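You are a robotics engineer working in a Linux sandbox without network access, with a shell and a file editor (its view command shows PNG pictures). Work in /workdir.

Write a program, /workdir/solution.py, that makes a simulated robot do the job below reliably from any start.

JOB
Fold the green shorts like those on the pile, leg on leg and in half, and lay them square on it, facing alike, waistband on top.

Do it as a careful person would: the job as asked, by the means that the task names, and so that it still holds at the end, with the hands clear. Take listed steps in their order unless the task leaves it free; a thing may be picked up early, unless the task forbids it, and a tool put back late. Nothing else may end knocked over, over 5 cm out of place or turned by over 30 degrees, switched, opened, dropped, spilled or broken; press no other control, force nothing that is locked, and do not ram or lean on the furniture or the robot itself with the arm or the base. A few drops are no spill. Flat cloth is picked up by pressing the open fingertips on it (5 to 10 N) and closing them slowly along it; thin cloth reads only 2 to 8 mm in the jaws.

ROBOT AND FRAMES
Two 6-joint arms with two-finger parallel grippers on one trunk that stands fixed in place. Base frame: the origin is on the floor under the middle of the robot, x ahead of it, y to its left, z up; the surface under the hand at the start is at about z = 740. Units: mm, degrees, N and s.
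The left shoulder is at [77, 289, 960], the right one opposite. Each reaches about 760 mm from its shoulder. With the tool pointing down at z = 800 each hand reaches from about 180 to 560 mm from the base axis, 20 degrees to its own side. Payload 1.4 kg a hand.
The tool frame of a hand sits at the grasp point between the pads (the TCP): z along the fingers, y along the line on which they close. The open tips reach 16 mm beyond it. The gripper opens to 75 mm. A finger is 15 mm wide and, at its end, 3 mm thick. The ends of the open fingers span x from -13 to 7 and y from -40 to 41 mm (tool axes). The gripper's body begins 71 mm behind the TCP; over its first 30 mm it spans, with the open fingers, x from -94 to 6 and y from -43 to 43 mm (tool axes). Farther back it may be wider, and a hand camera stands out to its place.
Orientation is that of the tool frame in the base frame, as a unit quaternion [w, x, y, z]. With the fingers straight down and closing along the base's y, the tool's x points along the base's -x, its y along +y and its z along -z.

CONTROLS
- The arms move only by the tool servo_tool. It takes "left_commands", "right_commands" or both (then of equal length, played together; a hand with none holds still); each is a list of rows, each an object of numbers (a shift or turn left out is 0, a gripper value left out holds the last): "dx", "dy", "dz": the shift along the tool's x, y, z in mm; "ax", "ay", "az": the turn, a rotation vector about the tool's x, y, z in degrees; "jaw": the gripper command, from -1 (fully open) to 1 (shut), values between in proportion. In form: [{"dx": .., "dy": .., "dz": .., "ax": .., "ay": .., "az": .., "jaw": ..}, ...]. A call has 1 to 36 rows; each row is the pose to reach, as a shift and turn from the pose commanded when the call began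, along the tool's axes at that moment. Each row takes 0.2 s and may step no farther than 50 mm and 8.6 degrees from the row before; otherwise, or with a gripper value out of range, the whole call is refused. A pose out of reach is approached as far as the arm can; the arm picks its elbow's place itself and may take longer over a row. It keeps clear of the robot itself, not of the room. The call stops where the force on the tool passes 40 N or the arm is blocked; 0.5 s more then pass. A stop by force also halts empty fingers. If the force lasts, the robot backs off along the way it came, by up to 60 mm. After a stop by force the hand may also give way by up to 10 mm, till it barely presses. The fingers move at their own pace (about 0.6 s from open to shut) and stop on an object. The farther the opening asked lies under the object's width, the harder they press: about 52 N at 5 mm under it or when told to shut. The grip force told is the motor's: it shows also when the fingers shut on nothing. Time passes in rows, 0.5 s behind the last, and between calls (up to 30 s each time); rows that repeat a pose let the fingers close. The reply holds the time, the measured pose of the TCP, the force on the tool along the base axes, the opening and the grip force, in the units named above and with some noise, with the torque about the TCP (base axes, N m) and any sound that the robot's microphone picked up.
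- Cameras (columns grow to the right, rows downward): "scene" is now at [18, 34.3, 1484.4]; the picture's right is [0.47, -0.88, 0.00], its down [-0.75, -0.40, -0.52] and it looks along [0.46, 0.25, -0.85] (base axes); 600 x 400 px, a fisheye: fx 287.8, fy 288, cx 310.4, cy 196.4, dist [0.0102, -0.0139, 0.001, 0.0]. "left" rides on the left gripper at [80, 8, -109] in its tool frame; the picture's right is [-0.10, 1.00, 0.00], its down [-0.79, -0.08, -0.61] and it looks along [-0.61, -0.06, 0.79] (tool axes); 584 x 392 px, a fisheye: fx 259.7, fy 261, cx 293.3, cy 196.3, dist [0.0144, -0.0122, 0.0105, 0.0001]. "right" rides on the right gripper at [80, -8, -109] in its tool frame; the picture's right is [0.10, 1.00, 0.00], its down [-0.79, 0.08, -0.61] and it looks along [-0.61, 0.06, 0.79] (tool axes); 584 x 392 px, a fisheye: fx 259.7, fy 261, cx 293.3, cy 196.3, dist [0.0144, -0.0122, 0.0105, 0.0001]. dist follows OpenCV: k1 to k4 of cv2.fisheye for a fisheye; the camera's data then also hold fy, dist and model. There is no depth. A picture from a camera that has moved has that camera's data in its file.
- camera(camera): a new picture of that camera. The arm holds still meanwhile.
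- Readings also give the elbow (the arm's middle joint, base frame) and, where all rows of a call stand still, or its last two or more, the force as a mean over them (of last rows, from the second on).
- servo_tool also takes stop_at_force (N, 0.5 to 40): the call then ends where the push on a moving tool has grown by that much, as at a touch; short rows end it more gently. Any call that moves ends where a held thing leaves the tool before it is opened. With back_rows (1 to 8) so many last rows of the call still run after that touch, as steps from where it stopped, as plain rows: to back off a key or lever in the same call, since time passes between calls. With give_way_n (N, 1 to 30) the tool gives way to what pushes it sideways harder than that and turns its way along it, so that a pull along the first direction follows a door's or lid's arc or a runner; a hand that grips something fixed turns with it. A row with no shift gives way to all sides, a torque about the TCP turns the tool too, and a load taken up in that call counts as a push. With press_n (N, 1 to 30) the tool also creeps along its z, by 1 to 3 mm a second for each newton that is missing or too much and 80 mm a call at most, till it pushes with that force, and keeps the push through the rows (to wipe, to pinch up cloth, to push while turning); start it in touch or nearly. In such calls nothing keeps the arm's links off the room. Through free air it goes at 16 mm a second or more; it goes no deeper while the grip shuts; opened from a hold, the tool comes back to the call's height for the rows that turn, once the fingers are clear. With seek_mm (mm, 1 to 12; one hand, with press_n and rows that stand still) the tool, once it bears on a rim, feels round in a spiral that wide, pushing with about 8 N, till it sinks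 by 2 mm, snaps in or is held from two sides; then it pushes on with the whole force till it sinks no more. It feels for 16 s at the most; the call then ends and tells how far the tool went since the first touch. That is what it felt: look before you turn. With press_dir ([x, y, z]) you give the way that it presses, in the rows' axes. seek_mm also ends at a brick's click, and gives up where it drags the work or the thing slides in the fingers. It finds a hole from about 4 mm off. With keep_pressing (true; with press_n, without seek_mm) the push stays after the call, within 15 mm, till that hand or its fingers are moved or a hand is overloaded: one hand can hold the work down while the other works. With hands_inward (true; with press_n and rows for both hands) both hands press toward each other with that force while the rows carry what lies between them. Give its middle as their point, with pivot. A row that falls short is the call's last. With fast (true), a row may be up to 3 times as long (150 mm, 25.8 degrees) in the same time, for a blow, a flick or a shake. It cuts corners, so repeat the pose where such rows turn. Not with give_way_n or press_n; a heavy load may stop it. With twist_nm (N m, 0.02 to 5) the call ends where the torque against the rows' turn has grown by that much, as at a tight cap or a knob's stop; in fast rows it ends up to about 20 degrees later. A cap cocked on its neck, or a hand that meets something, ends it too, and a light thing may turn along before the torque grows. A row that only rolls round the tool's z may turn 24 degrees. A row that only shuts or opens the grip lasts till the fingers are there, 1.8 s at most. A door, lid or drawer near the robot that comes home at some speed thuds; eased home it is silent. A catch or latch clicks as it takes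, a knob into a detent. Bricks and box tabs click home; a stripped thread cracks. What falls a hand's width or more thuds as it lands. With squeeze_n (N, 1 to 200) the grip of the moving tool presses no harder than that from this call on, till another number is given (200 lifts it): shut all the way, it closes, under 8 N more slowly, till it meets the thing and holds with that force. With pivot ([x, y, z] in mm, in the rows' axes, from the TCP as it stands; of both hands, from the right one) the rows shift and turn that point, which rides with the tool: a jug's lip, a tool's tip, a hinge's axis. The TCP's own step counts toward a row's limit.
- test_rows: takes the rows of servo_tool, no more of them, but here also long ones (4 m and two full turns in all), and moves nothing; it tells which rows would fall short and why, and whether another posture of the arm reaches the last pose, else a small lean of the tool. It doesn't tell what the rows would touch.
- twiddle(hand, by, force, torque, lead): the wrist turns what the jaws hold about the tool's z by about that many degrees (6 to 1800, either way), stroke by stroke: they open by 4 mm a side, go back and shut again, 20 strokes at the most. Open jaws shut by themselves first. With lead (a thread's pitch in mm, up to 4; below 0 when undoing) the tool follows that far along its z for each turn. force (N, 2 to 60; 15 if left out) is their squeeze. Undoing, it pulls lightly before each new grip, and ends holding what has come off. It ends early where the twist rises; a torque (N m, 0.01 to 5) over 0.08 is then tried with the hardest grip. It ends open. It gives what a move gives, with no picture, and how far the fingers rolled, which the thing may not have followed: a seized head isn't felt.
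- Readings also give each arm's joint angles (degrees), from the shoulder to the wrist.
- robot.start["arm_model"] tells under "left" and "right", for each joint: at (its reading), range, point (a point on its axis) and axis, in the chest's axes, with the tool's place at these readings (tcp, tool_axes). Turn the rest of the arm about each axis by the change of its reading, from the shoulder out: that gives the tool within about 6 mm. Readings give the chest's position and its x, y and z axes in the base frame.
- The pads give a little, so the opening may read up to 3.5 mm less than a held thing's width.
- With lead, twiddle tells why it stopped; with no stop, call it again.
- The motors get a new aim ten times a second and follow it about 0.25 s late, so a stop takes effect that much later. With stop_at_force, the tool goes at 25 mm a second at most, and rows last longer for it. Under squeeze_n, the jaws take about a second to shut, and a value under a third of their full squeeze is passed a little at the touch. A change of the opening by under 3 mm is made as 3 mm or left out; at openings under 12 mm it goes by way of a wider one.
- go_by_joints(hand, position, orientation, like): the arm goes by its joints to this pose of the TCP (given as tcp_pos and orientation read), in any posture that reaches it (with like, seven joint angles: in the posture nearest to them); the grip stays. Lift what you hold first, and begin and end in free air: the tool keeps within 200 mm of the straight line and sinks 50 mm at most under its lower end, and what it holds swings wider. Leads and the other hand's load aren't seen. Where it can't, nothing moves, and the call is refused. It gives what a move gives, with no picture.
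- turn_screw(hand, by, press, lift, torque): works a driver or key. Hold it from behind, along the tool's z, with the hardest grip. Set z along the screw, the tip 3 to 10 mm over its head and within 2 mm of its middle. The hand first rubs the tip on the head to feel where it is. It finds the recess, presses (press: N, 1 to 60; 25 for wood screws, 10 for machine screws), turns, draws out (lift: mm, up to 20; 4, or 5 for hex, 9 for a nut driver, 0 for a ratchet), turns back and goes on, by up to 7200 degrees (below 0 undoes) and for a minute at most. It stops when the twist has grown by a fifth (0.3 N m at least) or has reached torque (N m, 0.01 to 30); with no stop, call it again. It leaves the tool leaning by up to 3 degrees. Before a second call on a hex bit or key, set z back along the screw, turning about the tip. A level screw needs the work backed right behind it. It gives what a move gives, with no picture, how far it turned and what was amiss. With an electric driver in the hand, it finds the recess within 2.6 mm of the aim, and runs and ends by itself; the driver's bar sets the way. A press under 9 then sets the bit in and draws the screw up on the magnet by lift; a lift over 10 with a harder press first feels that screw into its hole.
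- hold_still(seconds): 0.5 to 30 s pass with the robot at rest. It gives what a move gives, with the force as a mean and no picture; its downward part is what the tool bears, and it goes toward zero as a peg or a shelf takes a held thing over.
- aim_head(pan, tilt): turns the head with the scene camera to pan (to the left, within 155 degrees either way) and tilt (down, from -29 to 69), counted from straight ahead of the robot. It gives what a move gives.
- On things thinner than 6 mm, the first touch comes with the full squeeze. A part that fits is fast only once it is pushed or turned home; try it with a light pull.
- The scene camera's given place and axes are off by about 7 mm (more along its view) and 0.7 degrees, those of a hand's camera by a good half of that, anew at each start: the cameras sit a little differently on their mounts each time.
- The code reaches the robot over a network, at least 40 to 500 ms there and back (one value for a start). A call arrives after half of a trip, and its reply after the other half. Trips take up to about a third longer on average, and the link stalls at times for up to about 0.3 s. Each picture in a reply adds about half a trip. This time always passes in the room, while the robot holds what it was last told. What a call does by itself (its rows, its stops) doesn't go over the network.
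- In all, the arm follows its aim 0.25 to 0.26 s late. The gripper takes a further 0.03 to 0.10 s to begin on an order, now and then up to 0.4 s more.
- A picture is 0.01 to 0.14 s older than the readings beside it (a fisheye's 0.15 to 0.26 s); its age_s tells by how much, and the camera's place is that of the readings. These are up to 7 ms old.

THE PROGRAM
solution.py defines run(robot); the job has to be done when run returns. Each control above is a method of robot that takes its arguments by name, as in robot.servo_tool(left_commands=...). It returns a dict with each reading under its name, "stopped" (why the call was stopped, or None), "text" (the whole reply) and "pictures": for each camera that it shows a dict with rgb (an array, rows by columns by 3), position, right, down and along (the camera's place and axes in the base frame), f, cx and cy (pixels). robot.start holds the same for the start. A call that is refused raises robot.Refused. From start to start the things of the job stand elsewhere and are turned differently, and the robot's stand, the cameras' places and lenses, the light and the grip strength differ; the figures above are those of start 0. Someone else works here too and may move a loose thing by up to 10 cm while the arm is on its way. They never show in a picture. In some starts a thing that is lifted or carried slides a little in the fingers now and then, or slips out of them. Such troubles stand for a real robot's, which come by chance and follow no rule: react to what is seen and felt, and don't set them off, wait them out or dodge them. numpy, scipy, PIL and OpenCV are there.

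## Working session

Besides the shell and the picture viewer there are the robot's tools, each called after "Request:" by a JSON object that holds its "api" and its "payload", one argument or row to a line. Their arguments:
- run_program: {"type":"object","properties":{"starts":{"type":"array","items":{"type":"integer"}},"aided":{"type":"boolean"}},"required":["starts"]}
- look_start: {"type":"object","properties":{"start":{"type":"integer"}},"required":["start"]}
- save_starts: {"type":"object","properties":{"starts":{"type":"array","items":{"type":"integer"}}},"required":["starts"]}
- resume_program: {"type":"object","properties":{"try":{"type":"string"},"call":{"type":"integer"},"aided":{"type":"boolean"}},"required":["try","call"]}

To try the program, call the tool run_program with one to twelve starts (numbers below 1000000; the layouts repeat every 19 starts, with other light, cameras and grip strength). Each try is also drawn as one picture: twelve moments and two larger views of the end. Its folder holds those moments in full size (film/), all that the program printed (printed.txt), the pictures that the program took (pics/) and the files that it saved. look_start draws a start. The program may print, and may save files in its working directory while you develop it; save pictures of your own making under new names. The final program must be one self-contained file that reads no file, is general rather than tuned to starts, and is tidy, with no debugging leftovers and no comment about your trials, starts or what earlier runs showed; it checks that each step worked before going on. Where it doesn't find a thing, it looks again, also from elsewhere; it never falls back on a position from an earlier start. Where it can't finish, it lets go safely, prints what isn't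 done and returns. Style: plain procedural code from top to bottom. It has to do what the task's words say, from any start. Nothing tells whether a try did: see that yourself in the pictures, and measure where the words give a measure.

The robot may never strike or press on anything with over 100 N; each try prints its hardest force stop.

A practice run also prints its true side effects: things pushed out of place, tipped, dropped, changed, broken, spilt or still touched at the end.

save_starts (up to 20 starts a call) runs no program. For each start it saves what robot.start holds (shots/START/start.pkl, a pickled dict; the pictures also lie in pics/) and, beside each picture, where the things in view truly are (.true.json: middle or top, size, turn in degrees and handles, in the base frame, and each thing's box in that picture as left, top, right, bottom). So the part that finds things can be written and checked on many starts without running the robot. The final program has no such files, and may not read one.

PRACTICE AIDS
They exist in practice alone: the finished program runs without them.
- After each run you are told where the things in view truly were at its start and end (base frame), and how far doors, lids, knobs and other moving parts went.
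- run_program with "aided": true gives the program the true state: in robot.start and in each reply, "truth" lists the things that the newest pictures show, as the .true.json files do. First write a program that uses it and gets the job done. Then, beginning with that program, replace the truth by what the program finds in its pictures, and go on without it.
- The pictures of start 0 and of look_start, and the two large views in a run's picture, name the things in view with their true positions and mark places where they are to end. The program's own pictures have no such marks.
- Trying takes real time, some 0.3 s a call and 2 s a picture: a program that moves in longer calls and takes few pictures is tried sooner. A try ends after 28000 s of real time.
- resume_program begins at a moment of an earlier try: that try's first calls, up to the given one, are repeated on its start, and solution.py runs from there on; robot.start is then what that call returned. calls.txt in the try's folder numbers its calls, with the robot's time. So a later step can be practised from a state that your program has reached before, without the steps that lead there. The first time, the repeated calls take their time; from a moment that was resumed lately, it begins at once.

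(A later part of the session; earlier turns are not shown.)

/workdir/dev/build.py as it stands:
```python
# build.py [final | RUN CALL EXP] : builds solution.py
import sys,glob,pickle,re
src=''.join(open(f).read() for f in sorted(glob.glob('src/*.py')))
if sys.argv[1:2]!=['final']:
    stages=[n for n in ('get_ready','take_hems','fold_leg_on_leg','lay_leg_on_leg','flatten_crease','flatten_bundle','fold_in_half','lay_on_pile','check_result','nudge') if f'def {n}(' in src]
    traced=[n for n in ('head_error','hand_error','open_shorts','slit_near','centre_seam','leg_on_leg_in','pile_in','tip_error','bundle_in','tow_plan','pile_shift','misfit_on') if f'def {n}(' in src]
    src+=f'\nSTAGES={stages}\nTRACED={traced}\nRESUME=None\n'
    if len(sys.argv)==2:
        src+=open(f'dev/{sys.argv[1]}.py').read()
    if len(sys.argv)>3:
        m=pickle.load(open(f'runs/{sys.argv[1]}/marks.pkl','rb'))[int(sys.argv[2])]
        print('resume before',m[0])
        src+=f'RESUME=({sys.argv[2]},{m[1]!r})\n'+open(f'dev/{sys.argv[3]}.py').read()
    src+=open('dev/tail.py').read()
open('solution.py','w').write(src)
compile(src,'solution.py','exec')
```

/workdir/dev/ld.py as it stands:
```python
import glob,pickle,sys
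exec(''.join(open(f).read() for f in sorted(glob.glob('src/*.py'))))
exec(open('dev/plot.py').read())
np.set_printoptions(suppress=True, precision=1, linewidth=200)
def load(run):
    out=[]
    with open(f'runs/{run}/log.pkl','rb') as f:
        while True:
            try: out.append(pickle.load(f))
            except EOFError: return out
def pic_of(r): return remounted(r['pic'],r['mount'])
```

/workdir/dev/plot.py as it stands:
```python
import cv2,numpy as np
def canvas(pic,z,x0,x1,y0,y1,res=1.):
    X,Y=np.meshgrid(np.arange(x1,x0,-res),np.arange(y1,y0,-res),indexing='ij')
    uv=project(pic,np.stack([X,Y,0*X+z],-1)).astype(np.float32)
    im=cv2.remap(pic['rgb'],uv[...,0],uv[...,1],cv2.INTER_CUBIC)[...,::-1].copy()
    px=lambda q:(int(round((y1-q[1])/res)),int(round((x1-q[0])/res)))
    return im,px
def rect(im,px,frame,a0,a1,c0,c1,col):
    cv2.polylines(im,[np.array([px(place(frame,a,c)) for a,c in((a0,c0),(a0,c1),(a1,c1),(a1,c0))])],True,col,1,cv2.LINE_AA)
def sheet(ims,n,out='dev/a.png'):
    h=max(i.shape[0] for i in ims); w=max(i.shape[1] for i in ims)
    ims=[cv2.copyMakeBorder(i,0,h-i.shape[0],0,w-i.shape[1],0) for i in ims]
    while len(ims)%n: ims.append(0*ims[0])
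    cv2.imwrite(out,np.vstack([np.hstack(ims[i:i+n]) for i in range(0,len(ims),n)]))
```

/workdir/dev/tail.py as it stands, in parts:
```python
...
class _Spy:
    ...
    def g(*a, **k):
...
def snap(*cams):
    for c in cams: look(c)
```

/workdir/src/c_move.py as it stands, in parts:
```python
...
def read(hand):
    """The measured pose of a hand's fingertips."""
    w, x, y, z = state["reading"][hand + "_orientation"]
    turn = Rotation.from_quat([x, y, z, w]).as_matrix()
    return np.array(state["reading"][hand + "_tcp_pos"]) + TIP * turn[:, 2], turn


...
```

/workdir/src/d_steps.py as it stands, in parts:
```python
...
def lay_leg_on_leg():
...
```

```bash
cd /workdir && cat dev/x8.py dev/x3.py dev/tail.py dev/f1.py dev/fin.py; python3 dev/build.py 052_start2 31 x8; ls runs | tail -20
```

```text
def resumed(*a):
    lay_leg_on_leg()
    flatten_crease(find(leg_on_leg_in, "the shorts, folded leg on leg"))
    folded = find(leg_on_leg_in, "the shorts, folded leg on leg")
    state["stage"]="fold_in_half"
    pose = reach("left", place(folded["frame"],-250,-28,TABLE+4), folded["frame"][1] - 90, 18, free=(12, 50, 0))
    swing({"left": raised(pose, 90)})
    look("left")
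def resumed(*a):
    flatten_crease(find(leg_on_leg_in, "the shorts, folded leg on leg"))
    folded = find(leg_on_leg_in, "the shorts, folded leg on leg")
    pile = find(pile_in, "the pile")
    fold_in_half(folded, pile["length"] - 18, pile["width"])
    lay_on_pile(pile)
    look("scene")

# ---- development logging
import pickle as _pk, time as _tm
np.set_printoptions(suppress=True, precision=1, linewidth=200)
_LOG = []
_print = print
def print(*a):
    with open("log.txt", "a") as f: _print(*a, file=f)
    if str(a[0]).startswith(("Not done", "Done", "!")): _print(*a)
_MARKS = {}
_CALLS = [0]

class _Spy:
    def __init__(self, robot):
        self._r = robot; self.start = robot.start; self.Refused = robot.Refused; self.truth = {}
    def __getattr__(self, name):
        def call(**k):
            t = _tm.time()
            if _CALLS[0] not in _MARKS:
                _MARKS[_CALLS[0]] = (state.get("stage"), _pk.dumps(([], {k: v for k, v in state.items() if k not in ("robot", "reading")})))
                _pk.dump(_MARKS, open("marks.pkl", "wb"))
            try:
                r = getattr(self._r, name)(**k)
            except self._r.Refused as e:
                print("   REFUSED", name, e); raise
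            _CALLS[0] += 1
            if name == "camera":
                cam = k["camera"]
                _LOG.append(dict(n=_CALLS[0], stage=state.get("stage"), cam=cam, pic=r["pictures"][cam], truth=r.get("truth"), mount=state["mount"][cam].copy(),
                                 reading={a: b for a, b in state["reading"].items() if a not in ("pictures", "text", "truth", "arm_model")}))
                msg = ""
                for x in r.get("truth") or []:
                    d = {a: np.array(b).round().astype(int).tolist() for a, b in x.items() if a in ("own_corners", "neck", "top_z", "centre", "yaw")}
                    if self.truth.get(x["name"]) != d: msg += f"\n        TRUTH {x['name']} {d}"
                    self.truth[x["name"]] = d
                print(f"{_CALLS[0]:4d} look#{len(_LOG)-1} {cam}{msg}")
                with open("log.pkl", "ab") as f: _pk.dump(_LOG[-1], f)
            elif name != "aim_head":
                hs = [h for h in HANDS if h + "_commands" in k or k.get("hand") == h]
                old, state["reading"] = state["reading"], r
                out = []
                for h in hs:
                    p, R = read(h)
                    e = Rotation.from_matrix(R @ DOWN).as_euler("ZYX", degrees=True) * [1, -1, 1]
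                    out.append(f"{h[0].upper()} {p.round().astype(int)} {e.round().astype(int)} F={np.round(r[h+'_force']).astype(int)} M={R[:,0] @ r[h+'_moment']:.2f} w={r[h+'_width']} g={r[h+'_grip_force']:.0f}")
                state["reading"] = old
                odd = [l for l in r["text"].split("\n") if l and not l.startswith(("left_", "right_", "clock", "chest", "head", "left joints allow", "right joints allow"))]
                print(f"{_CALLS[0]:4d} {name[:5]} t={r['clock']} [{_tm.time()-t:.0f}s]", " | ".join(out), r["stopped"] or "", ("TEXT " + " ".join(odd)[:300]) if odd else "")
            return r
        return call

def _short(v):
    if isinstance(v, dict): return {k: _short(x) for k, x in v.items() if k not in ("outline", "rgb")}
    if isinstance(v, (tuple, list)): return [_short(x) for x in v]
    if isinstance(v, np.ndarray) and v.size > 9: return "."
    if isinstance(v, (np.ndarray, float, np.floating)): return np.round(v, 1).tolist()
    return v

def _trace(name, stage=False):
    f = globals()[name]
    def g(*a, **k):
        if stage:
            state["stage"] = name
            _MARKS[_CALLS[0]] = (name, _pk.dumps(([x for x in a if not callable(x)], {k: v for k, v in state.items() if k not in ("robot", "reading")})))
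            _pk.dump(_MARKS, open("marks.pkl", "wb"))
            print("=====", name, "after call", _CALLS[0])
        r = f(*a, **k)
        if name == "tow_plan": print("      plan from", _short(a), "dist", round(r[1]), "end", _short(r[0][-1]))
        elif not stage: print("     ", name, _short(r))
        return r
    globals()[name] = g

for _n in STAGES: _trace(_n, True)
for _n in TRACED: _trace(_n)
_run = run

def run(robot):
    spy = _Spy(robot)
    if RESUME is None:
        return _run(spy)
    _CALLS[0] = RESUME[0]
    args, saved = _pk.loads(RESUME[1])
    state.update(saved, robot=spy, reading=robot.start)
    if "left_tcp_pos" not in robot.start:
        state["reading"] = spy.hold_still(seconds=0.5)
    try:
        resumed(*args)
    except (Failed, robot.Refused) as trouble:
        print("Not done:", trouble)


def snap(*cams):
    for c in cams: look(c)
# f1.py RUNPREFIX : fold 1 before and after the pats, and the left hand's view at fold 2
exec(open('dev/ld.py').read())
ims=[]
for pre in sys.argv[1].split(','):
  for d in sorted(glob.glob(f'runs/{pre}*')):
    L=load(d[5:]); k=[i for i,r in enumerate(L) if r['stage']=='flatten_crease']
    if not k: continue
    for r in (L[k[0]-1],L[k[0]]):
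        im,px=canvas(pic_of(r),748,170,720,-40,380,550/600); g=im.astype(float); g=np.clip((g-25)*2.0,0,255).astype(np.uint8)
        cv2.putText(g,d[5:],(4,14),0,0.5,(0,0,255),1); ims.append(g)
    r=[r for r in L if r['stage']=='fold_in_half' and r['cam']=='left'][0]
    im=cv2.resize(r['pic']['rgb'][:330,:,::-1],(980,600),interpolation=cv2.INTER_CUBIC); im=np.clip((im-15.)*1.8,0,255).astype(np.uint8)
    ims[-2:]=[np.hstack([ims[-2],ims[-1],im[:len(ims[-1])]]) if len(ims[-1])<=600 else np.hstack([ims[-2][:600],ims[-1][:600],im])]
sheet(ims,1)
# fin.py RUNPREFIX ncols : last head picture round the pile, with the pile's true outline
exec(open('dev/ld.py').read())
ims=[]; n=int(sys.argv[2])
for pre in sys.argv[1].split(','):
  for d in sorted(glob.glob(f'runs/{pre}*')):
    L=[r for r in load(d[5:]) if r['cam']=='scene']
    r=L[-1]; T={t['name']:t for q in L for t in q['truth'] or []}
    tops=[t for k,t in T.items() if k.startswith('folded')]
    if tops:
        b=max(tops,key=lambda t:t['centre'][2]); fr=(np.array(b['centre'],float),b['yaw']+90)
    else:
        fr=pile_in(pic_of(L[1]))['frame']
    c=fr[0]
    im,px=canvas(pic_of(r),782,c[0]-220,c[0]+220,c[1]-230,c[1]+230,460/(1900//n))
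    im=np.clip(im*(215/np.percentile(im,90)),0,255).astype(np.uint8)
    rect(im,px,fr,-139,139,-158.5,158.5,(255,0,255))
    if 'green shorts' in T:
        t=T['green shorts']
        for q,col in zip([*t['own_corners'],t['neck'],*t['corners'][:2]],[(255,0,0),(0,0,255),(0,0,255),(255,0,0),(0,255,255),(255,255,255),(255,255,255)]): cv2.circle(im,px(q),3,col,1,cv2.LINE_AA)
        Q=np.array(own(fr,np.array([*t['own_corners'],t['neck'],*t['corners']],float))).T
        f=lambda q:' '.join(f'({a:.0f},{c:.0f})' for a,c in q)
        a,c=own(fr,on_plane(pic_of(r),rim(green_mask(pic_of(r)),-tints(pic_of(r))[0],0.2),780))
        print(d[5:],'mid',f([own(fr,np.array(t['centre'],float))]),'hems',f(Q[:2]),'waist',f(Q[2:5]),'fold',f(Q[5:7]),f'L {np.ptp(Q[:,0]):.0f} W {np.ptp(Q[:,1]):.0f} seen a {a.min():.0f}..{a.max():.0f} c {c.min():.0f}..{c.max():.0f} top',t['top_z'])
    cv2.putText(im,d[5:],(4,14),0,0.5,(0,0,255),1); ims.append(im)
sheet(ims,n)
resume before take_hems
042_start5
042_start8
043_start1
043_start13
043_start2
043_start8
044_start1
045_start1
046_start1
047_start1
048_start1
049_start1
050_start1
051_start1
052_start1
052_start13
052_start2
052_start8
053_start8
054_start8
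```

```bash
cd /workdir && grep -n "servo\|look\|=====" runs/052_start2/log.txt | sed -n 20,45p | cut -c1-220
```

```text
31:  18 servo t=29.6 [1s] R [269 -11 766] [ 9 -5  2] F=[2 2 0] M=0.00 w=74.9 g=0  
32:  19 servo t=31.0 [5s] R [273 -11 743] [ 9 -4  2] F=[-2 -2 10] M=-0.09 w=74.9 g=0  
33:  20 look#6 right
36:  21 servo t=34.6 [29s] R [273 -12 744] [ 9 -5  2] F=[ 0 -1  9] M=0.01 w=3.3 g=56  
37:  22 servo t=35.5 [9s] R [271 -11 746] [ 9 -5  2] F=[-2 -1  2] M=-0.04 w=3.3 g=56  
38:  23 servo t=37.6 [15s] R [261 -13 779] [ 8 -7 36] F=[ 2  2 -1] M=0.14 w=3.3 g=56  
39:  24 servo t=43.4 [42s] L [623  42 808] [ 5 36 -1] F=[-6  3  1] M=0.01 w=75.0 g=0  
40:  25 look#7 left
43:  26 look#8 left
46:  27 servo t=45.6 [11s] L [622  32 772] [ 9 37 -1] F=[-5  4  0] M=0.06 w=50.0 g=0  
47:  28 servo t=47.9 [18s] L [619  33 746] [ 7 35  1] F=[-6  3 14] M=0.22 w=49.9 g=0  
48:  29 servo t=48.9 [6s] L [621  34 746] [ 7 36  0] F=[-2  0 15] M=0.04 w=49.9 g=0  
49:  30 servo t=51.0 [19s] L [622  31 747] [ 7 37  0] F=[-3  0 14] M=-0.03 w=4.7 g=43  
50:  31 servo t=52.4 [11s] L [625  31 751] [ 8 38 -1] F=[ 1 -2  5] M=-0.05 w=4.6 g=43  
51:  32 servo t=55.3 [21s] L [617  21 963] [ 8 49 -3] F=[-1  0 -2] M=0.04 w=4.4 g=42 | R [ 280  -54 1026] [11 -4 27] F=[ 3  2 -2] M=-0.04 w=3.3 g=56  
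52:  33 servo t=61.0 [44s] L [613 300 767] [ 10  29 -30] F=[-2 -2  0] M=-0.05 w=4.3 g=41 | R [267 241 769] [ 8 -3 25] F=[-1  0  0] M=0.07 w=3.3 g=56  
53:  34 servo t=62.1 [8s] L [615 301 768] [ 10  30 -30] F=[-1 -1  0] M=-0.00 w=36.3 g=0 | R [267 241 769] [ 8 -3 25] F=[-1 -2  1] M=0.02 w=36.3 g=0  
54:  35 servo t=64.4 [12s] L [610 339 842] [  9  29 -10] F=[-2  0 -2] M=0.05 w=36.3 g=0 | R [263 262 833] [ 6  3 26] F=[-1 -2 -1] M=-0.04 w=36.3 g=0  
55:  36 servo t=71.8 [8s] L [ 94 594 997] [75  0 -1] F=[1 0 0] M=0.03 w=75.0 g=0 | R [  92 -594  997] [-75   0   0] F=[ 0  0 -1] M=-0.02 w=75.0 g=0  
56:  37 look#9 scene
59:===== flatten_crease after call 37
60:  38 servo t=76.6 [5s] L [644 317 817] [ 7 23  0] F=[-3  1  0] M=0.02 w=15.5 g=0  
61:  39 servo t=84.6 [46s] L [513 304 782] [ 7 -1  1] F=[ 5  1 -1] M=-0.01 w=15.5 g=0  
62:  40 servo t=91.2 [37s] L [386 284 779] [7 0 0] F=[ 0  0 -1] M=0.04 w=15.5 g=0  
63:  41 servo t=95.3 [6s] L [ 90 587 993] [75 -1  0] F=[ 0 -2 -2] M=-0.01 w=74.9 g=0  
64:  42 look#10 scene
```

Request:
{"api": "resume_program", "payload": {
  "try": "052_start2",
  "call": 31,
  "aided": true
}}

```text
start 2: the program ran to its end; ended at 102 s after 13 calls; force stops 0; side effects: none; picture: runs/055_start2/film.png
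truly, at the start (base frame, mm): green shorts middle [458.0, 16.0, 743.0], its own corners (two of the hem, then the upper outer ends) [[170.0, 288.0, 746.0], [277.0, -337.0, 746.0], [729.0, -139.0, 747.0], [663.0, 248.0, 751.0]], the middle of its top edge [697.0, 56.0, 742.0], 100% lying open
truly, at the end (base frame, mm): green shorts middle [447.0, 169.0, 746.0], its own corners (two of the hem, then the upper outer ends) [[223.0, 18.0, 741.0], [227.0, -20.0, 746.0], [689.0, 132.0, 758.0], [681.0, 151.0, 741.0]], the middle of its top edge [663.0, 326.0, 748.0], 50% lying open; folded beige shorts middle [407.0, -653.0, 764.0], turned -92.0 degrees; folded blue shorts middle [399.0, -652.0, 748.0], turned -95.0 degrees
```

```bash
cd /workdir && python3 dev/f1.py 052_start2,055_start2; cat runs/055_start2/log.txt | cut -c1-250
```

```text
===== lay_leg_on_leg after call 31
  32 servo t=55.3 [37s] L [617  20 969] [ 8 50 -3] F=[ 0 -1 -2] M=0.06 w=4.4 g=42 | R [ 280  -55 1025] [11 -4 27] F=[-1  0 -4] M=-0.02 w=3.3 g=56  
  33 servo t=60.9 [43s] L [616 299 765] [ 10  28 -30] F=[-3 -3  0] M=-0.06 w=4.3 g=41 | R [254 237 769] [ 10 -10  27] F=[-3 -4  1] M=0.08 w=3.3 g=56  
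  34 servo t=62.1 [10s] L [619 300 767] [ 10  29 -30] F=[-2  0  0] M=0.01 w=36.3 g=0 | R [253 239 770] [ 10 -10  28] F=[-1 -1  0] M=0.02 w=36.3 g=0  
  35 servo t=64.2 [11s] L [615 339 841] [  9  29 -10] F=[ 2  0 -2] M=0.03 w=36.3 g=0 | R [248 260 837] [ 6  3 24] F=[ 1  1 -1] M=-0.04 w=36.3 g=0  
  36 servo t=71.4 [7s] L [ 92 595 996] [75  1  0] F=[1 3 2] M=0.03 w=75.0 g=0 | R [  91 -593  997] [-75   0   0] F=[ 1 -3  1] M=0.00 w=75.0 g=0  
  37 look#0 scene
        TRUTH green shorts {'centre': [447, 168, 747], 'top_z': 777, 'own_corners': [[223, 18, 741], [227, -20, 747], [690, 131, 758], [682, 150, 741]], 'neck': [664, 324, 751]}
        TRUTH folded beige shorts {'centre': [407, -653, 764], 'yaw': -92}
        TRUTH folded blue shorts {'centre': [399, -652, 748], 'yaw': -95}
      leg_on_leg_in {'frame': [[658.8, 326.9, 0.0], 8.0], 'length': 474.5, 'width': 286.6}
===== flatten_crease after call 37
  38 servo t=76.3 [6s] L [645 316 819] [ 8 24 -1] F=[-3  0  0] M=-0.05 w=15.5 g=0  
  39 servo t=84.3 [40s] L [514 300 782] [ 8 -1  0] F=[5 1 0] M=-0.01 w=15.5 g=0  
  40 servo t=90.9 [34s] L [387 278 779] [ 8 -1  0] F=[ 0  0 -1] M=0.01 w=15.5 g=0  
  41 servo t=94.9 [6s] L [ 89 588 993] [75 -1  0] F=[ 0  0 -2] M=-0.03 w=74.9 g=0  
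  42 look#1 scene
        TRUTH green shorts {'centre': [447, 169, 746], 'top_z': 767, 'own_corners': [[223, 18, 741], [227, -20, 746], [689, 132, 758], [681, 151, 741]], 'neck': [663, 326, 748]}
      leg_on_leg_in {'frame': [[657.6, 328.4, 0.0], 7.5], 'length': 471.6, 'width': 291.7}
  43 servo t=101.1 [7s] L [414 271 837] [-82  17   0] F=[ 1 -1  0] M=0.05 w=74.9 g=0  
  44 look#2 left
```

View /workdir/dev/a.png

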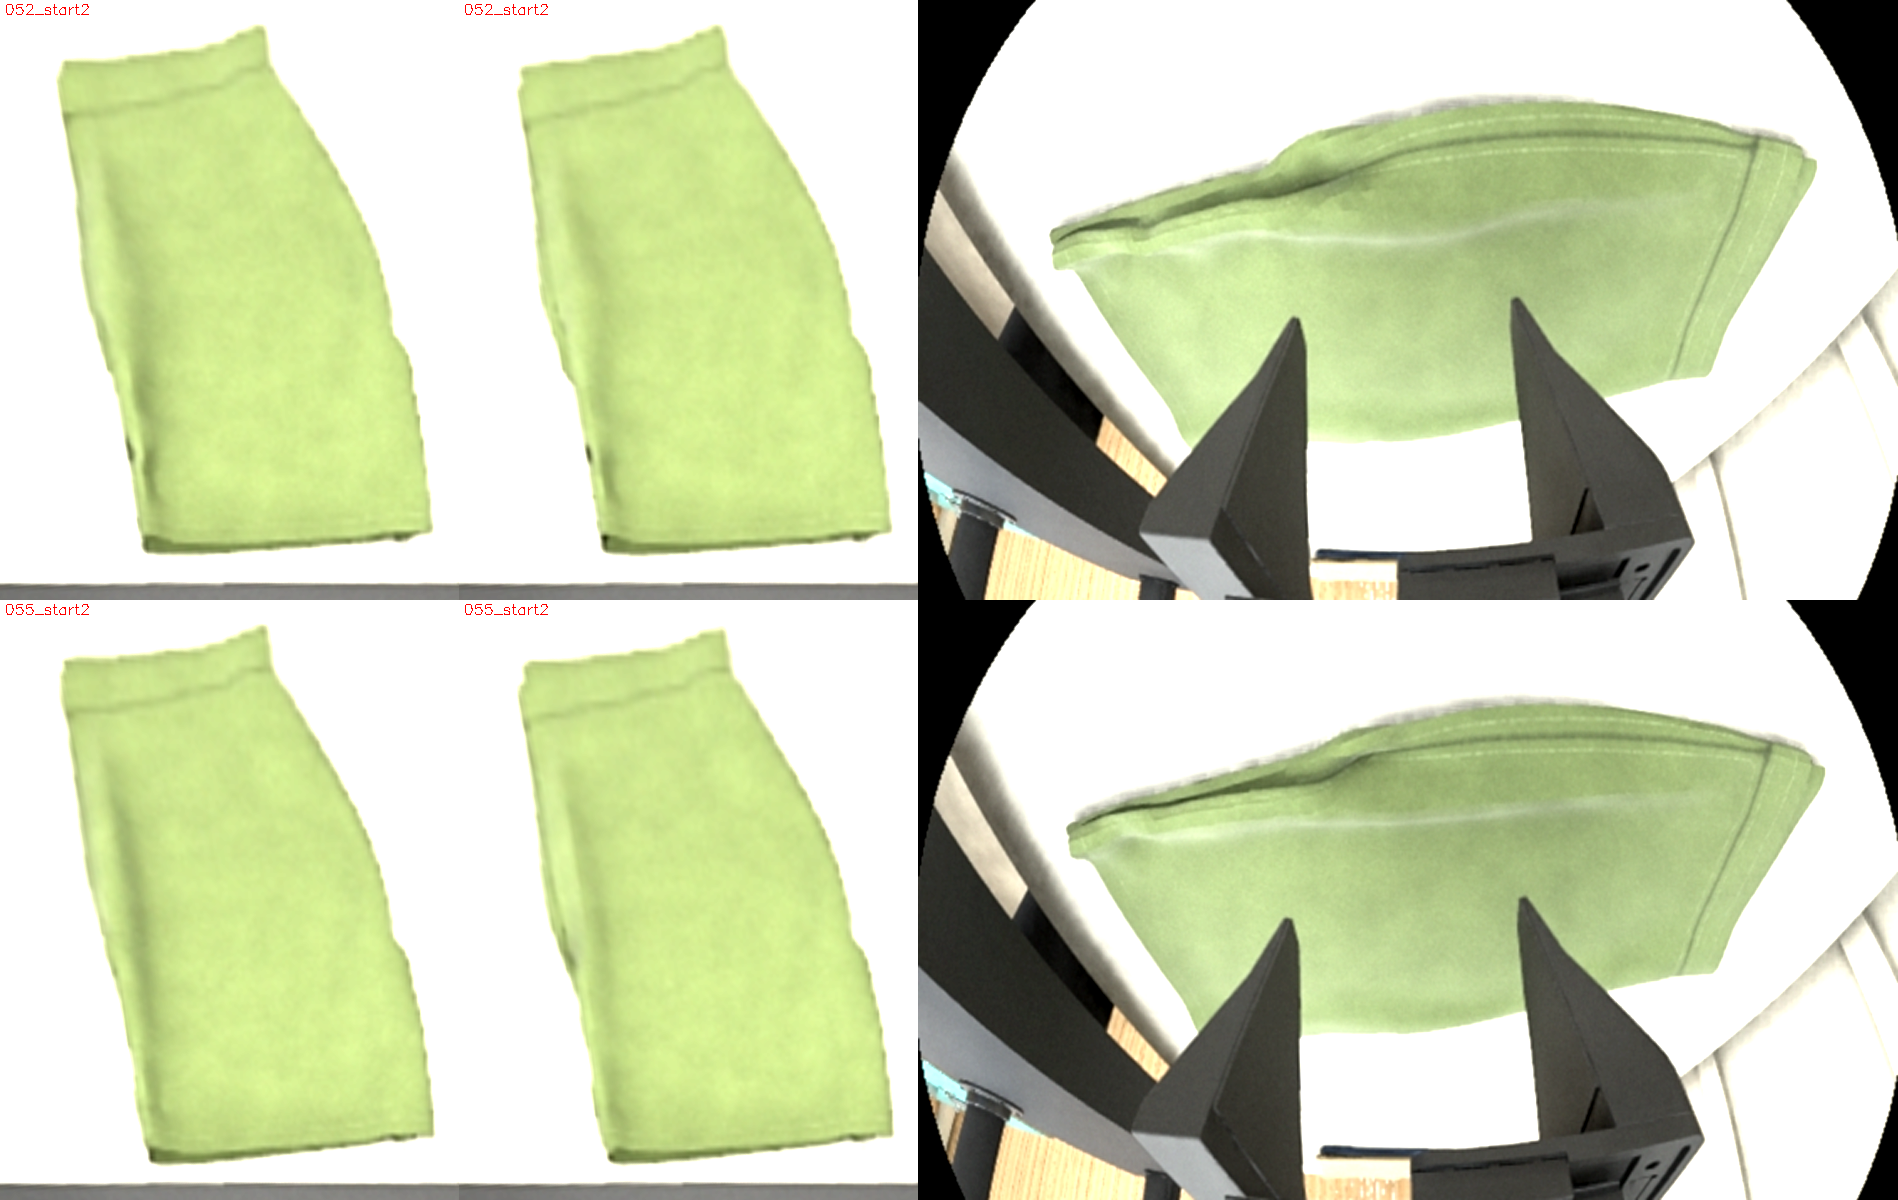

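```bash
cd /workdir && python3 dev/f1.py 052_start1; grep -h "TRUTH green\|leg_on_leg_in\|=====" runs/052_start1/log.txt runs/052_start13/log.txt | cut -c1-250
```

```text
===== get_ready after call 0
        TRUTH green shorts {'centre': [528, -65, 743], 'top_z': 758, 'own_corners': [[272, 237, 746], [309, -396, 747], [781, -249, 747], [757, 143, 751]], 'neck': [770, -51, 742]}
===== fold_leg_on_leg after call 3
        TRUTH green shorts {'centre': [519, 56, 742], 'top_z': 757, 'own_corners': [[264, 357, 742], [303, -276, 745], [767, -131, 746], [749, 263, 750]], 'neck': [759, 68, 742]}
===== take_hems after call 9
        TRUTH green shorts {'centre': [519, 56, 742], 'top_z': 757, 'own_corners': [[264, 357, 742], [303, -276, 745], [767, -131, 745], [749, 263, 750]], 'neck': [759, 68, 742]}
        TRUTH green shorts {'centre': [519, 56, 742], 'top_z': 757, 'own_corners': [[264, 357, 742], [303, -276, 745], [767, -131, 745], [749, 263, 749]], 'neck': [759, 68, 742]}
        TRUTH green shorts {'centre': [513, 55, 742], 'top_z': 757, 'own_corners': [[250, 324, 744], [278, -244, 743], [759, -131, 745], [741, 263, 750]], 'neck': [758, 68, 742]}
        TRUTH green shorts {'centre': [437, 51, 745], 'top_z': 793, 'own_corners': [[171, 283, 743], [184, -203, 743], [673, -135, 745], [664, 253, 750]], 'neck': [690, 59, 742]}
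        TRUTH green shorts {'centre': [451, 173, 746], 'top_z': 764, 'own_corners': [[224, -2, 741], [230, -22, 752], [694, 139, 763], [687, 142, 743]], 'neck': [672, 323, 751]}
      leg_on_leg_in {'frame': [[664.5, 320.1, 0.0], 5.5], 'length': 469.1, 'width': 298.1}
===== flatten_crease after call 49
        TRUTH green shorts {'centre': [450, 173, 745], 'top_z': 765, 'own_corners': [[224, -2, 741], [230, -22, 752], [694, 140, 764], [688, 143, 743]], 'neck': [671, 326, 747]}
      leg_on_leg_in {'frame': [[664.4, 322.8, 0.0], 5.5], 'length': 469.2, 'width': 300.8}
===== fold_in_half after call 55
===== lay_on_pile after call 75
        TRUTH green shorts {'centre': [381, -22, 751], 'top_z': 804, 'own_corners': [[505, -157, 754], [466, -191, 742], [543, -17, 770], [543, -2, 745]], 'neck': [475, 159, 757]}
        TRUTH green shorts {'centre': [466, -146, 761], 'top_z': 861, 'own_corners': [[649, -152, 754], [651, -203, 743], [574, -25, 765], [561, -15, 745]], 'neck': [396, 42, 757]}
        TRUTH green shorts {'centre': [531, -266, 757], 'top_z': 846, 'own_corners': [[710, -308, 754], [706, -352, 742], [661, -170, 766], [650, -157, 745]], 'neck': [502, -67, 758]}
        TRUTH green shorts {'centre': [508, -348, 760], 'top_z': 857, 'own_corners': [[644, -470, 753], [618, -506, 742], [667, -323, 765], [663, -307, 744]], 'neck': [573, -159, 758]}
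        TRUTH green shorts {'centre': [478, -412, 765], 'top_z': 857, 'own_corners': [[585, -555, 753], [560, -575, 742], [639, -424, 764], [637, -406, 744]], 'neck': [582, -242, 759]}
        TRUTH green shorts {'centre': [459, -465, 774], 'top_z': 866, 'own_corners': [[562, -609, 760], [539, -625, 754], [617, -487, 761], [614, -468, 743]], 'neck': [569, -302, 761]}
        TRUTH green shorts {'centre': [433, -512, 776], 'top_z': 845, 'own_corners': [[532, -661, 790], [512, -676, 771], [587, -546, 758], [582, -526, 742]], 'neck': [554, -358, 756]}
        TRUTH green shorts {'centre': [421, -533, 779], 'top_z': 835, 'own_corners': [[517, -684, 793], [500, -697, 772], [575, -570, 760], [568, -550, 742]], 'neck': [543, -381, 753]}
        TRUTH green shorts {'centre': [408, -557, 781], 'top_z': 825, 'own_corners': [[507, -706, 793], [490, -718, 772], [564, -593, 762], [557, -570, 742]], 'neck': [528, -402, 757]}
        TRUTH green shorts {'centre': [388, -592, 783], 'top_z': 824, 'own_corners': [[477, -747, 794], [460, -758, 773], [545, -637, 788], [547, -613, 763]], 'neck': [522, -446, 791]}
        TRUTH green shorts {'centre': [379, -606, 782], 'top_z': 819, 'own_corners': [[465, -763, 793], [447, -774, 772], [535, -654, 791], [539, -629, 770]], 'neck': [515, -462, 793]}
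        TRUTH green shorts {'centre': [379, -605, 782], 'top_z': 812, 'own_corners': [[465, -763, 793], [447, -774, 771], [534, -654, 790], [539, -629, 770]], 'neck': [516, -462, 792]}
===== flatten_bundle after call 101
        TRUTH green shorts {'centre': [378, -604, 781], 'top_z': 801, 'own_corners': [[466, -762, 793], [448, -773, 772], [533, -648, 796], [539, -628, 772]], 'neck': [511, -456, 784]}
===== get_ready after call 0
        TRUTH green shorts {'centre': [456, 137, 743], 'top_z': 759, 'own_corners': [[204, 443, 746], [233, -190, 746], [706, -50, 747], [688, 342, 751]], 'neck': [698, 148, 742]}
===== fold_leg_on_leg after call 3
===== take_hems after call 4
        TRUTH green shorts {'centre': [456, 137, 742], 'top_z': 758, 'own_corners': [[204, 443, 745], [233, -191, 745], [706, -50, 746], [688, 343, 750]], 'neck': [698, 148, 742]}
        TRUTH green shorts {'centre': [456, 137, 742], 'top_z': 757, 'own_corners': [[204, 443, 745], [233, -191, 745], [706, -51, 745], [688, 343, 750]], 'neck': [698, 148, 742]}
        TRUTH green shorts {'centre': [449, 137, 742], 'top_z': 757, 'own_corners': [[187, 411, 744], [214, -158, 743], [697, -51, 745], [677, 343, 750]], 'neck': [696, 148, 742]}
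        TRUTH green shorts {'centre': [423, 133, 746], 'top_z': 791, 'own_corners': [[152, 356, 750], [173, -106, 743], [663, -53, 745], [641, 336, 752]], 'neck': [675, 146, 742]}
        TRUTH green shorts {'centre': [443, 172, 747], 'top_z': 776, 'own_corners': [[216, 3, 741], [226, -11, 749], [682, 133, 762], [680, 148, 744]], 'neck': [660, 325, 748]}
      leg_on_leg_in {'frame': [[647.8, 329.1, 0.0], 9.5], 'length': 477.8, 'width': 273.1}
===== flatten_crease after call 35
        TRUTH green shorts {'centre': [443, 173, 746], 'top_z': 775, 'own_corners': [[216, 3, 741], [226, -11, 749], [682, 135, 764], [680, 148, 744]], 'neck': [659, 327, 747]}
      leg_on_leg_in {'frame': [[648.9, 328.9, 0.0], 9.0], 'length': 477.6, 'width': 276.0}
===== fold_in_half after call 41
===== lay_on_pile after call 68
        TRUTH green shorts {'centre': [380, -24, 753], 'top_z': 813, 'own_corners': [[476, -178, 759], [467, -197, 741], [546, -15, 770], [534, -2, 742]], 'neck': [478, 160, 750]}
        TRUTH green shorts {'centre': [507, -139, 764], 'top_z': 874, 'own_corners': [[692, -123, 749], [704, -151, 742], [575, 10, 766], [557, 3, 742]], 'neck': [388, 26, 749]}
        TRUTH green shorts {'centre': [594, -240, 764], 'top_z': 870, 'own_corners': [[772, -295, 749], [774, -326, 744], [715, -129, 767], [696, -128, 742]], 'neck': [549, -41, 750]}
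        TRUTH green shorts {'centre': [592, -347, 762], 'top_z': 856, 'own_corners': [[713, -485, 751], [698, -510, 741], [753, -311, 769], [738, -301, 742]], 'neck': [654, -152, 750]}
        TRUTH green shorts {'centre': [549, -394, 772], 'top_z': 877, 'own_corners': [[578, -571, 751], [549, -583, 741], [704, -444, 769], [695, -428, 742]], 'neck': [697, -257, 751]}
        TRUTH green shorts {'centre': [519, -409, 776], 'top_z': 873, 'own_corners': [[514, -586, 753], [484, -590, 746], [648, -500, 766], [645, -482, 742]], 'neck': [697, -319, 752]}
        TRUTH green shorts {'centre': [468, -428, 781], 'top_z': 860, 'own_corners': [[444, -605, 787], [429, -610, 772], [578, -541, 759], [576, -519, 741]], 'neck': [657, -369, 749]}
        TRUTH green shorts {'centre': [439, -441, 783], 'top_z': 847, 'own_corners': [[415, -619, 791], [401, -623, 773], [548, -556, 758], [547, -531, 741]], 'neck': [625, -380, 747]}
        TRUTH green shorts {'centre': [417, -459, 783], 'top_z': 838, 'own_corners': [[409, -639, 789], [395, -643, 769], [535, -565, 756], [532, -539, 741]], 'neck': [599, -383, 748]}
        TRUTH green shorts {'centre': [393, -472, 784], 'top_z': 832, 'own_corners': [[373, -650, 793], [361, -654, 773], [506, -587, 770], [507, -560, 750]], 'neck': [584, -409, 769]}
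        TRUTH green shorts {'centre': [372, -483, 784], 'top_z': 833, 'own_corners': [[351, -662, 789], [340, -663, 765], [486, -598, 786], [493, -575, 765]], 'neck': [564, -421, 783]}
        TRUTH green shorts {'centre': [366, -485, 784], 'top_z': 833, 'own_corners': [[343, -665, 786], [334, -663, 761], [479, -602, 789], [488, -579, 770]], 'neck': [558, -425, 784]}
        TRUTH green shorts {'centre': [361, -487, 783], 'top_z': 820, 'own_corners': [[338, -667, 782], [329, -663, 756], [475, -603, 789], [485, -581, 771]], 'neck': [554, -427, 785]}
===== flatten_bundle after call 96
        TRUTH green shorts {'centre': [361, -485, 781], 'top_z': 807, 'own_corners': [[338, -666, 783], [329, -663, 757], [475, -602, 792], [485, -581, 772]], 'neck': [552, -422, 784]}
```

View /workdir/dev/a.png

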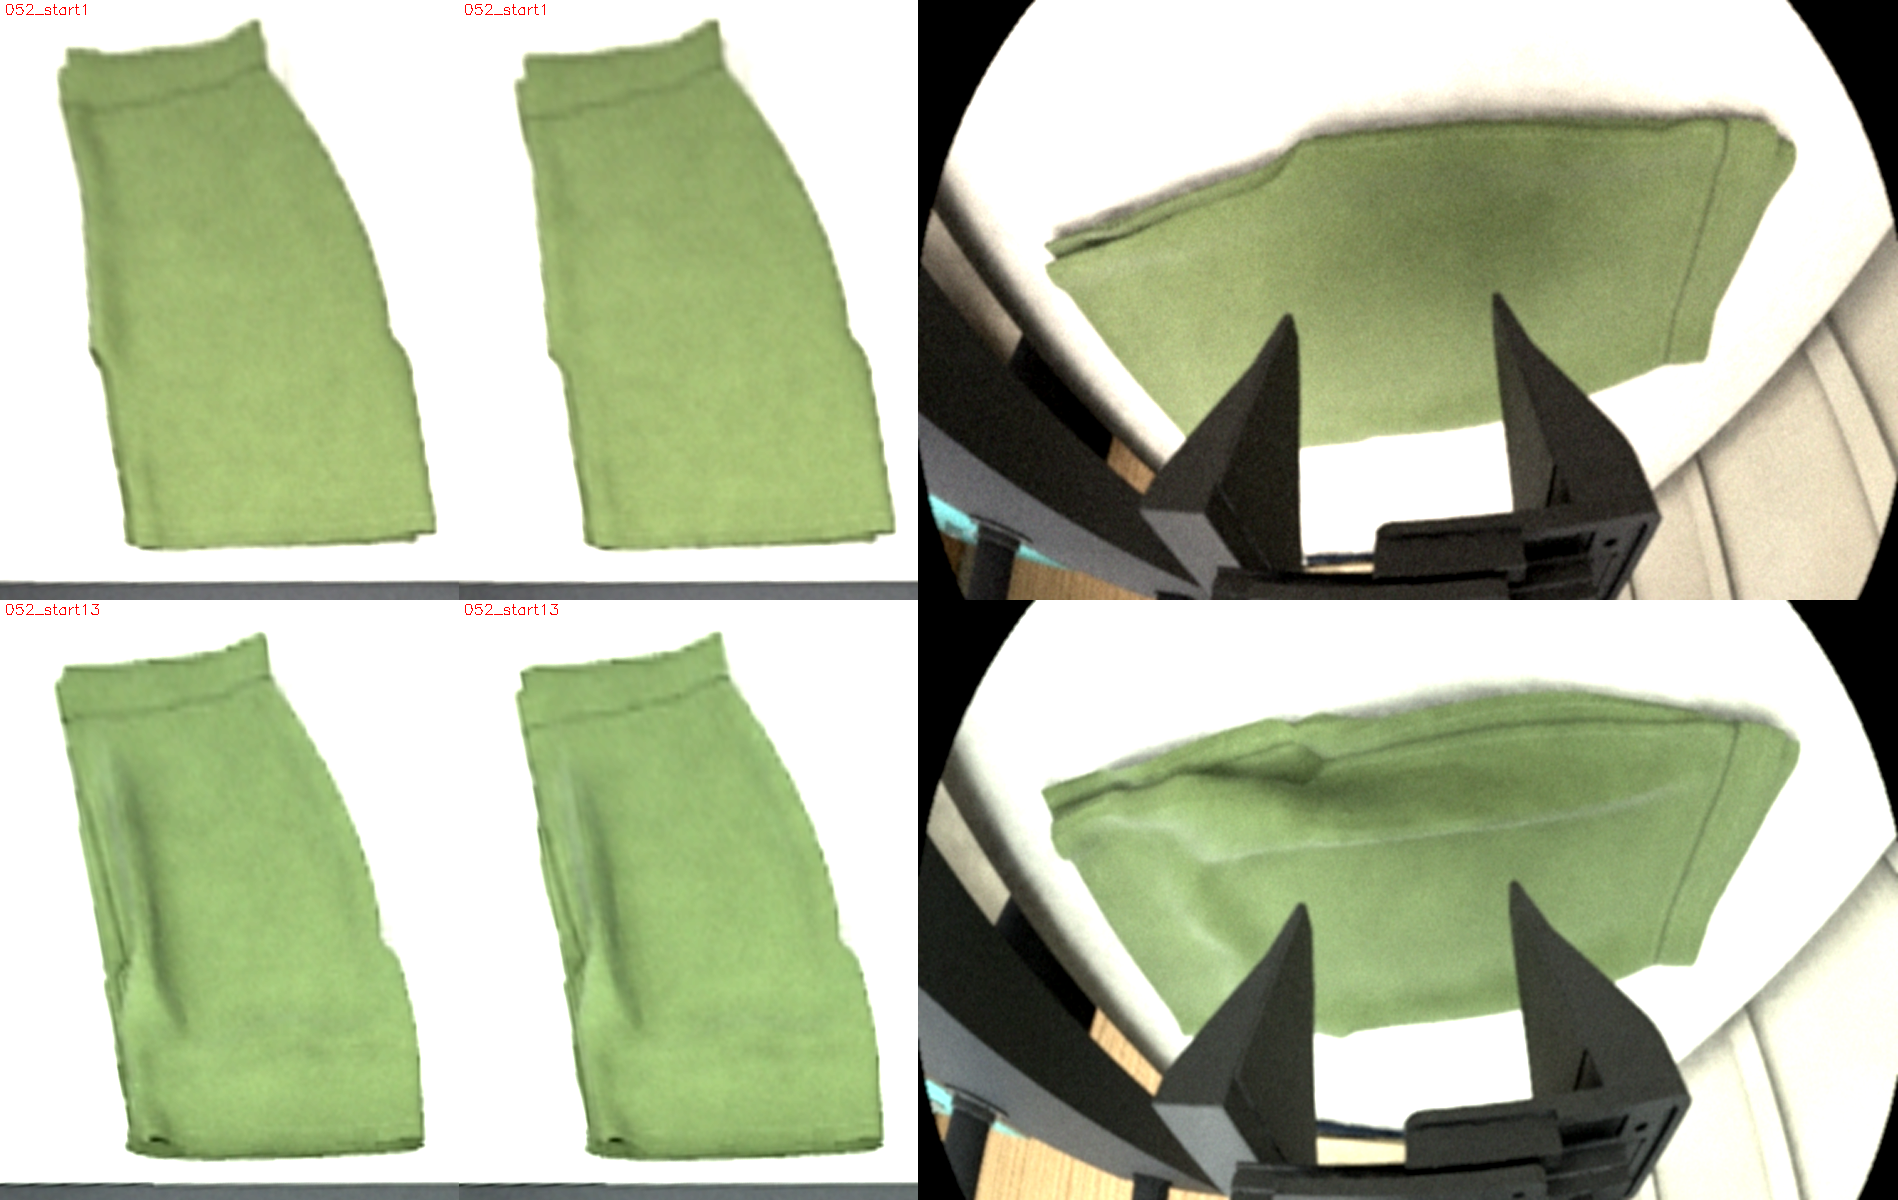

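```bash
cd /workdir && for d in runs/03[5-9]* runs/04[0-3]* runs/05[2-5]*; do f=$d/log.txt; [ -f $f ] || continue; w=$(grep -m1 "leg_on_leg_in" $f | sed 's/.*length/length/'); t=$(grep -m1 -B4 "leg_on_leg_in" $f | grep "TRUTH green" | tail -1 | sed "s/.*'top_z': \([0-9]*\).*/\1/"); s=$(grep -m1 "open_shorts" $f | sed "s/.*'hem'/hem/"); echo "$d $w top $t $s"; done | cut -c1-200; cat dev/raw.py; cat dev/ld.py
```

```text
runs/043_start1 length': 475.1, 'width': 288.4} top 767 hem: [340.0, -74.8, 740.0], 'waist': [711.7, -52.0, 740.0]}
runs/043_start13 length': 477.7, 'width': 281.8} top 774 hem: [268.1, 128.1, 740.0], 'waist': [642.7, 147.0, 740.0]}
runs/043_start2 length': 479.7, 'width': 295.6} top 770 hem: [272.1, -15.0, 740.0], 'waist': [642.6, 46.0, 740.0]}
runs/043_start8 length': 485.9, 'width': 301.3} top 767 hem: [342.9, 139.8, 740.0], 'waist': [724.3, 124.7, 740.0]}
runs/052_start1 length': 469.1, 'width': 298.1} top 764 hem: [340.0, -74.8, 740.0], 'waist': [711.7, -52.0, 740.0]}
runs/052_start13 length': 477.8, 'width': 273.1} top 776 hem: [267.4, 128.2, 740.0], 'waist': [642.8, 146.4, 740.0]}
runs/052_start2 length': 470.7, 'width': 290.0} top 778 hem: [272.1, -15.0, 740.0], 'waist': [642.6, 46.0, 740.0]}
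runs/052_start8 length': 519.5, 'width': 227.9} top 771 hem: [342.9, 139.8, 740.0], 'waist': [724.3, 124.7, 740.0]}
runs/053_start8  top  
runs/054_start8  top  
runs/055_start2 length': 474.5, 'width': 286.6} top 777 
# raw.py RUN ncols x0 x1 y0 y1 idx.. : crops of raw pictures
exec(open('dev/ld.py').read())
L=load(sys.argv[1]); n=int(sys.argv[2]); x0,x1,y0,y1=map(int,sys.argv[3:7]); ims=[]
for i in [int(a) for a in sys.argv[7:]] or range(len(L)):
    im=L[i]['pic']['rgb'][y0:y1,x0:x1,::-1]; f=1900//n/im.shape[1]
    im=cv2.resize(im,None,fx=f,fy=f,interpolation=cv2.INTER_CUBIC); cv2.putText(im,f"#{i} c{L[i]['n']}",(4,14),0,0.5,(0,0,255),1); ims.append(im)
sheet(ims,n)
import glob,pickle,sys
exec(''.join(open(f).read() for f in sorted(glob.glob('src/*.py'))))
exec(open('dev/plot.py').read())
np.set_printoptions(suppress=True, precision=1, linewidth=200)
def load(run):
    out=[]
    with open(f'runs/{run}/log.pkl','rb') as f:
        while True:
            try: out.append(pickle.load(f))
            except EOFError: return out
def pic_of(r): return remounted(r['pic'],r['mount'])
```

```bash
cd /workdir && cat > dev/x9.py <<'EOF'
def resumed(*a):
    global move
    _move = move
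    def stepwise(ways, step=30., **k):
        if len(ways) == 2 and len(ways["left"]) >= 3:
            for i in range(len(ways["left"])):
                _move({h: [w[i]] for h, w in ways.items()}, step, **k)
                if len(ways["left"]) == 3: snap("scene", "left", "right")
                elif i in (0, 2): snap("right")
            return True
        return _move(ways, step, **k)
    move = stepwise
    snap("scene", "left", "right")
    lay_leg_on_leg()
    snap("scene")
EOF
grep -n "servo\|look\|=====" runs/052_start13/log.txt | sed -n 8,36p | cut -c1-200; python3 dev/build.py 052_start13 29 x9
```

```text
13:   6 look#2 right
15:   7 look#3 right
17:   8 servo t=14.5 [1s] R [269 127 774] [ 2 -7  0] F=[-2 -2  2] M=0.01 w=75.0 g=0  
18:   9 servo t=16.1 [9s] R [269 125 744] [ 2 -7 -1] F=[-1 -2 12] M=0.14 w=75.0 g=0  
19:  10 look#4 right
22:  11 servo t=17.4 [9s] R [264 122 760] [ 2 -8 -2] F=[-2 -2  0] M=-0.01 w=75.0 g=0  
23:  12 servo t=18.4 [1s] R [267 138 772] [ 2 -7  0] F=[-3 -5  0] M=0.03 w=75.0 g=0  
24:  13 servo t=19.9 [7s] R [267 133 744] [ 2 -7 -1] F=[-4 -4  8] M=-0.07 w=74.9 g=0  
25:  14 look#5 right
28:  15 servo t=22.6 [25s] R [267 134 744] [ 2 -7  0] F=[0 0 9] M=0.02 w=17.7 g=1  
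29:  16 servo t=24.1 [9s] R [263 129 764] [ 2 -9 -1] F=[ 0  1 -1] M=-0.02 w=20.5 g=0  
30:  17 servo t=25.2 [2s] R [270 128 767] [ 2 -8  0] F=[ 0 -1  0] M=0.04 w=74.9 g=0  
31:  18 servo t=26.6 [6s] R [274 127 744] [ 2 -6  0] F=[-2 -2  9] M=0.11 w=74.9 g=0  
32:  19 look#6 right
35:  20 servo t=29.8 [23s] R [275 128 745] [ 2 -7  0] F=[ 1  2 10] M=0.09 w=5.7 g=53  
36:  21 servo t=30.9 [11s] R [273 129 747] [ 2 -7  0] F=[-1 -2  3] M=0.01 w=5.5 g=51  
37:  22 servo t=32.8 [18s] R [257 126 774] [  2 -12  36] F=[ 2  1 -1] M=0.15 w=5.3 g=50  
38:  23 servo t=37.9 [45s] L [630 145 811] [ 2 26 -1] F=[ 3 -1  1] M=-0.02 w=75.0 g=0  
39:  24 look#7 left
42:  25 look#8 left
44:  26 servo t=39.4 [11s] L [629 138 782] [ 2 26 -1] F=[-1  0  0] M=-0.01 w=50.0 g=0  
45:  27 servo t=41.5 [17s] L [616 138 744] [ 2 22  1] F=[ 0  0 11] M=0.10 w=50.0 g=0  
46:  28 servo t=43.7 [25s] L [619 137 744] [ 2 23  0] F=[-3  1 14] M=0.02 w=5.1 g=41  
47:  29 servo t=44.9 [15s] L [622 137 750] [ 2 24  0] F=[-6  2  3] M=0.04 w=4.8 g=39  
48:  30 servo t=48.5 [33s] L [616  21 975] [ 7 50 -3] F=[-3  1 -1] M=0.04 w=4.6 g=38 | R [ 278  -56 1023] [11 -4 26] F=[ 0  1 -2] M=0.00 w=5.3 g=50  
49:  31 servo t=54.1 [45s] L [611 299 767] [ 10  29 -30] F=[0 0 0] M=-0.06 w=4.6 g=37 | R [271 239 766] [ 8 -3 24] F=[-4 -4  2] M=0.05 w=5.1 g=49  
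50:  32 servo t=55.1 [9s] L [612 300 767] [ 10  29 -30] F=[-2 -1  0] M=-0.00 w=36.5 g=0 | R [272 242 767] [ 7 -3 25] F=[-1 -2  0] M=0.01 w=36.3 g=0  
51:  33 servo t=57.2 [13s] L [609 337 835] [  9  29 -10] F=[ 0  0 -1] M=0.03 w=36.5 g=0 | R [263 263 835] [ 6  8 24] F=[-1 -2 -1] M=-0.04 w=36.3 g=0  
52:  34 servo t=64.5 [7s] L [ 96 594 995] [75  0 -1] F=[0 1 1] M=0.02 w=75.0 g=0 | R [  94 -592  997] [-75   0   1] F=[ 0 -1  0] M=-0.03 w=75.0 g=0  
resume before take_hems
```

Request:
{"api": "resume_program", "payload": {
  "try": "052_start13",
  "call": 29,
  "aided": true
}}

```text
start 13: the program ran to its end; ended at 80 s after 40 calls; force stops 0; side effects: none; picture: runs/056_start13/film.png
truly, at the start (base frame, mm): green shorts middle [456.0, 137.0, 743.0], its own corners (two of the hem, then the upper outer ends) [[204.0, 443.0, 746.0], [233.0, -190.0, 746.0], [706.0, -50.0, 747.0], [688.0, 342.0, 751.0]], the middle of its top edge [698.0, 148.0, 742.0], 100% lying open
truly, at the end (base frame, mm): green shorts middle [440.0, 175.0, 746.0], its own corners (two of the hem, then the upper outer ends) [[213.0, 5.0, 741.0], [223.0, -12.0, 749.0], [680.0, 131.0, 762.0], [677.0, 146.0, 742.0]], the middle of its top edge [663.0, 323.0, 748.0], 49% lying open; folded beige shorts middle [364.0, -491.0, 764.0], turned -112.0 degrees; folded blue shorts middle [370.0, -477.0, 748.0], turned -115.0 degrees
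truly, parts that move: radio volume knob turns from 0 (shut) to 270 (open) degrees: 0 at the start, 0 to 0 on the way, 0 at the end
```

```bash
cd /workdir && cat > dev/g.py <<'EOF'
# g.py RUN ncols idx.. : whole pictures, brightened
exec(open('dev/ld.py').read())
L=load(sys.argv[1]); n=int(sys.argv[2]); ims=[]
for i in [int(a) for a in sys.argv[3:]] or range(len(L)):
    im=L[i]['pic']['rgb'][:,:,::-1]
    if L[i]['cam']=='scene': im=im[40:280,110:470]
    else: im=im[:300,67:517]
    im=cv2.resize(im,(1900//n,1900//n*2//3),interpolation=cv2.INTER_CUBIC); im=np.clip((im-15.)*1.6,0,255).astype(np.uint8)
    cv2.putText(im,f"#{i} c{L[i]['n']} {L[i]['cam']}",(4,14),0,0.5,(0,0,255),1); ims.append(im)
sheet(ims,n)
EOF
python3 dev/g.py 056_start13 3 0 1 2 3 4 5 6 7 8 9 10 11
```

```text
(no output)
```

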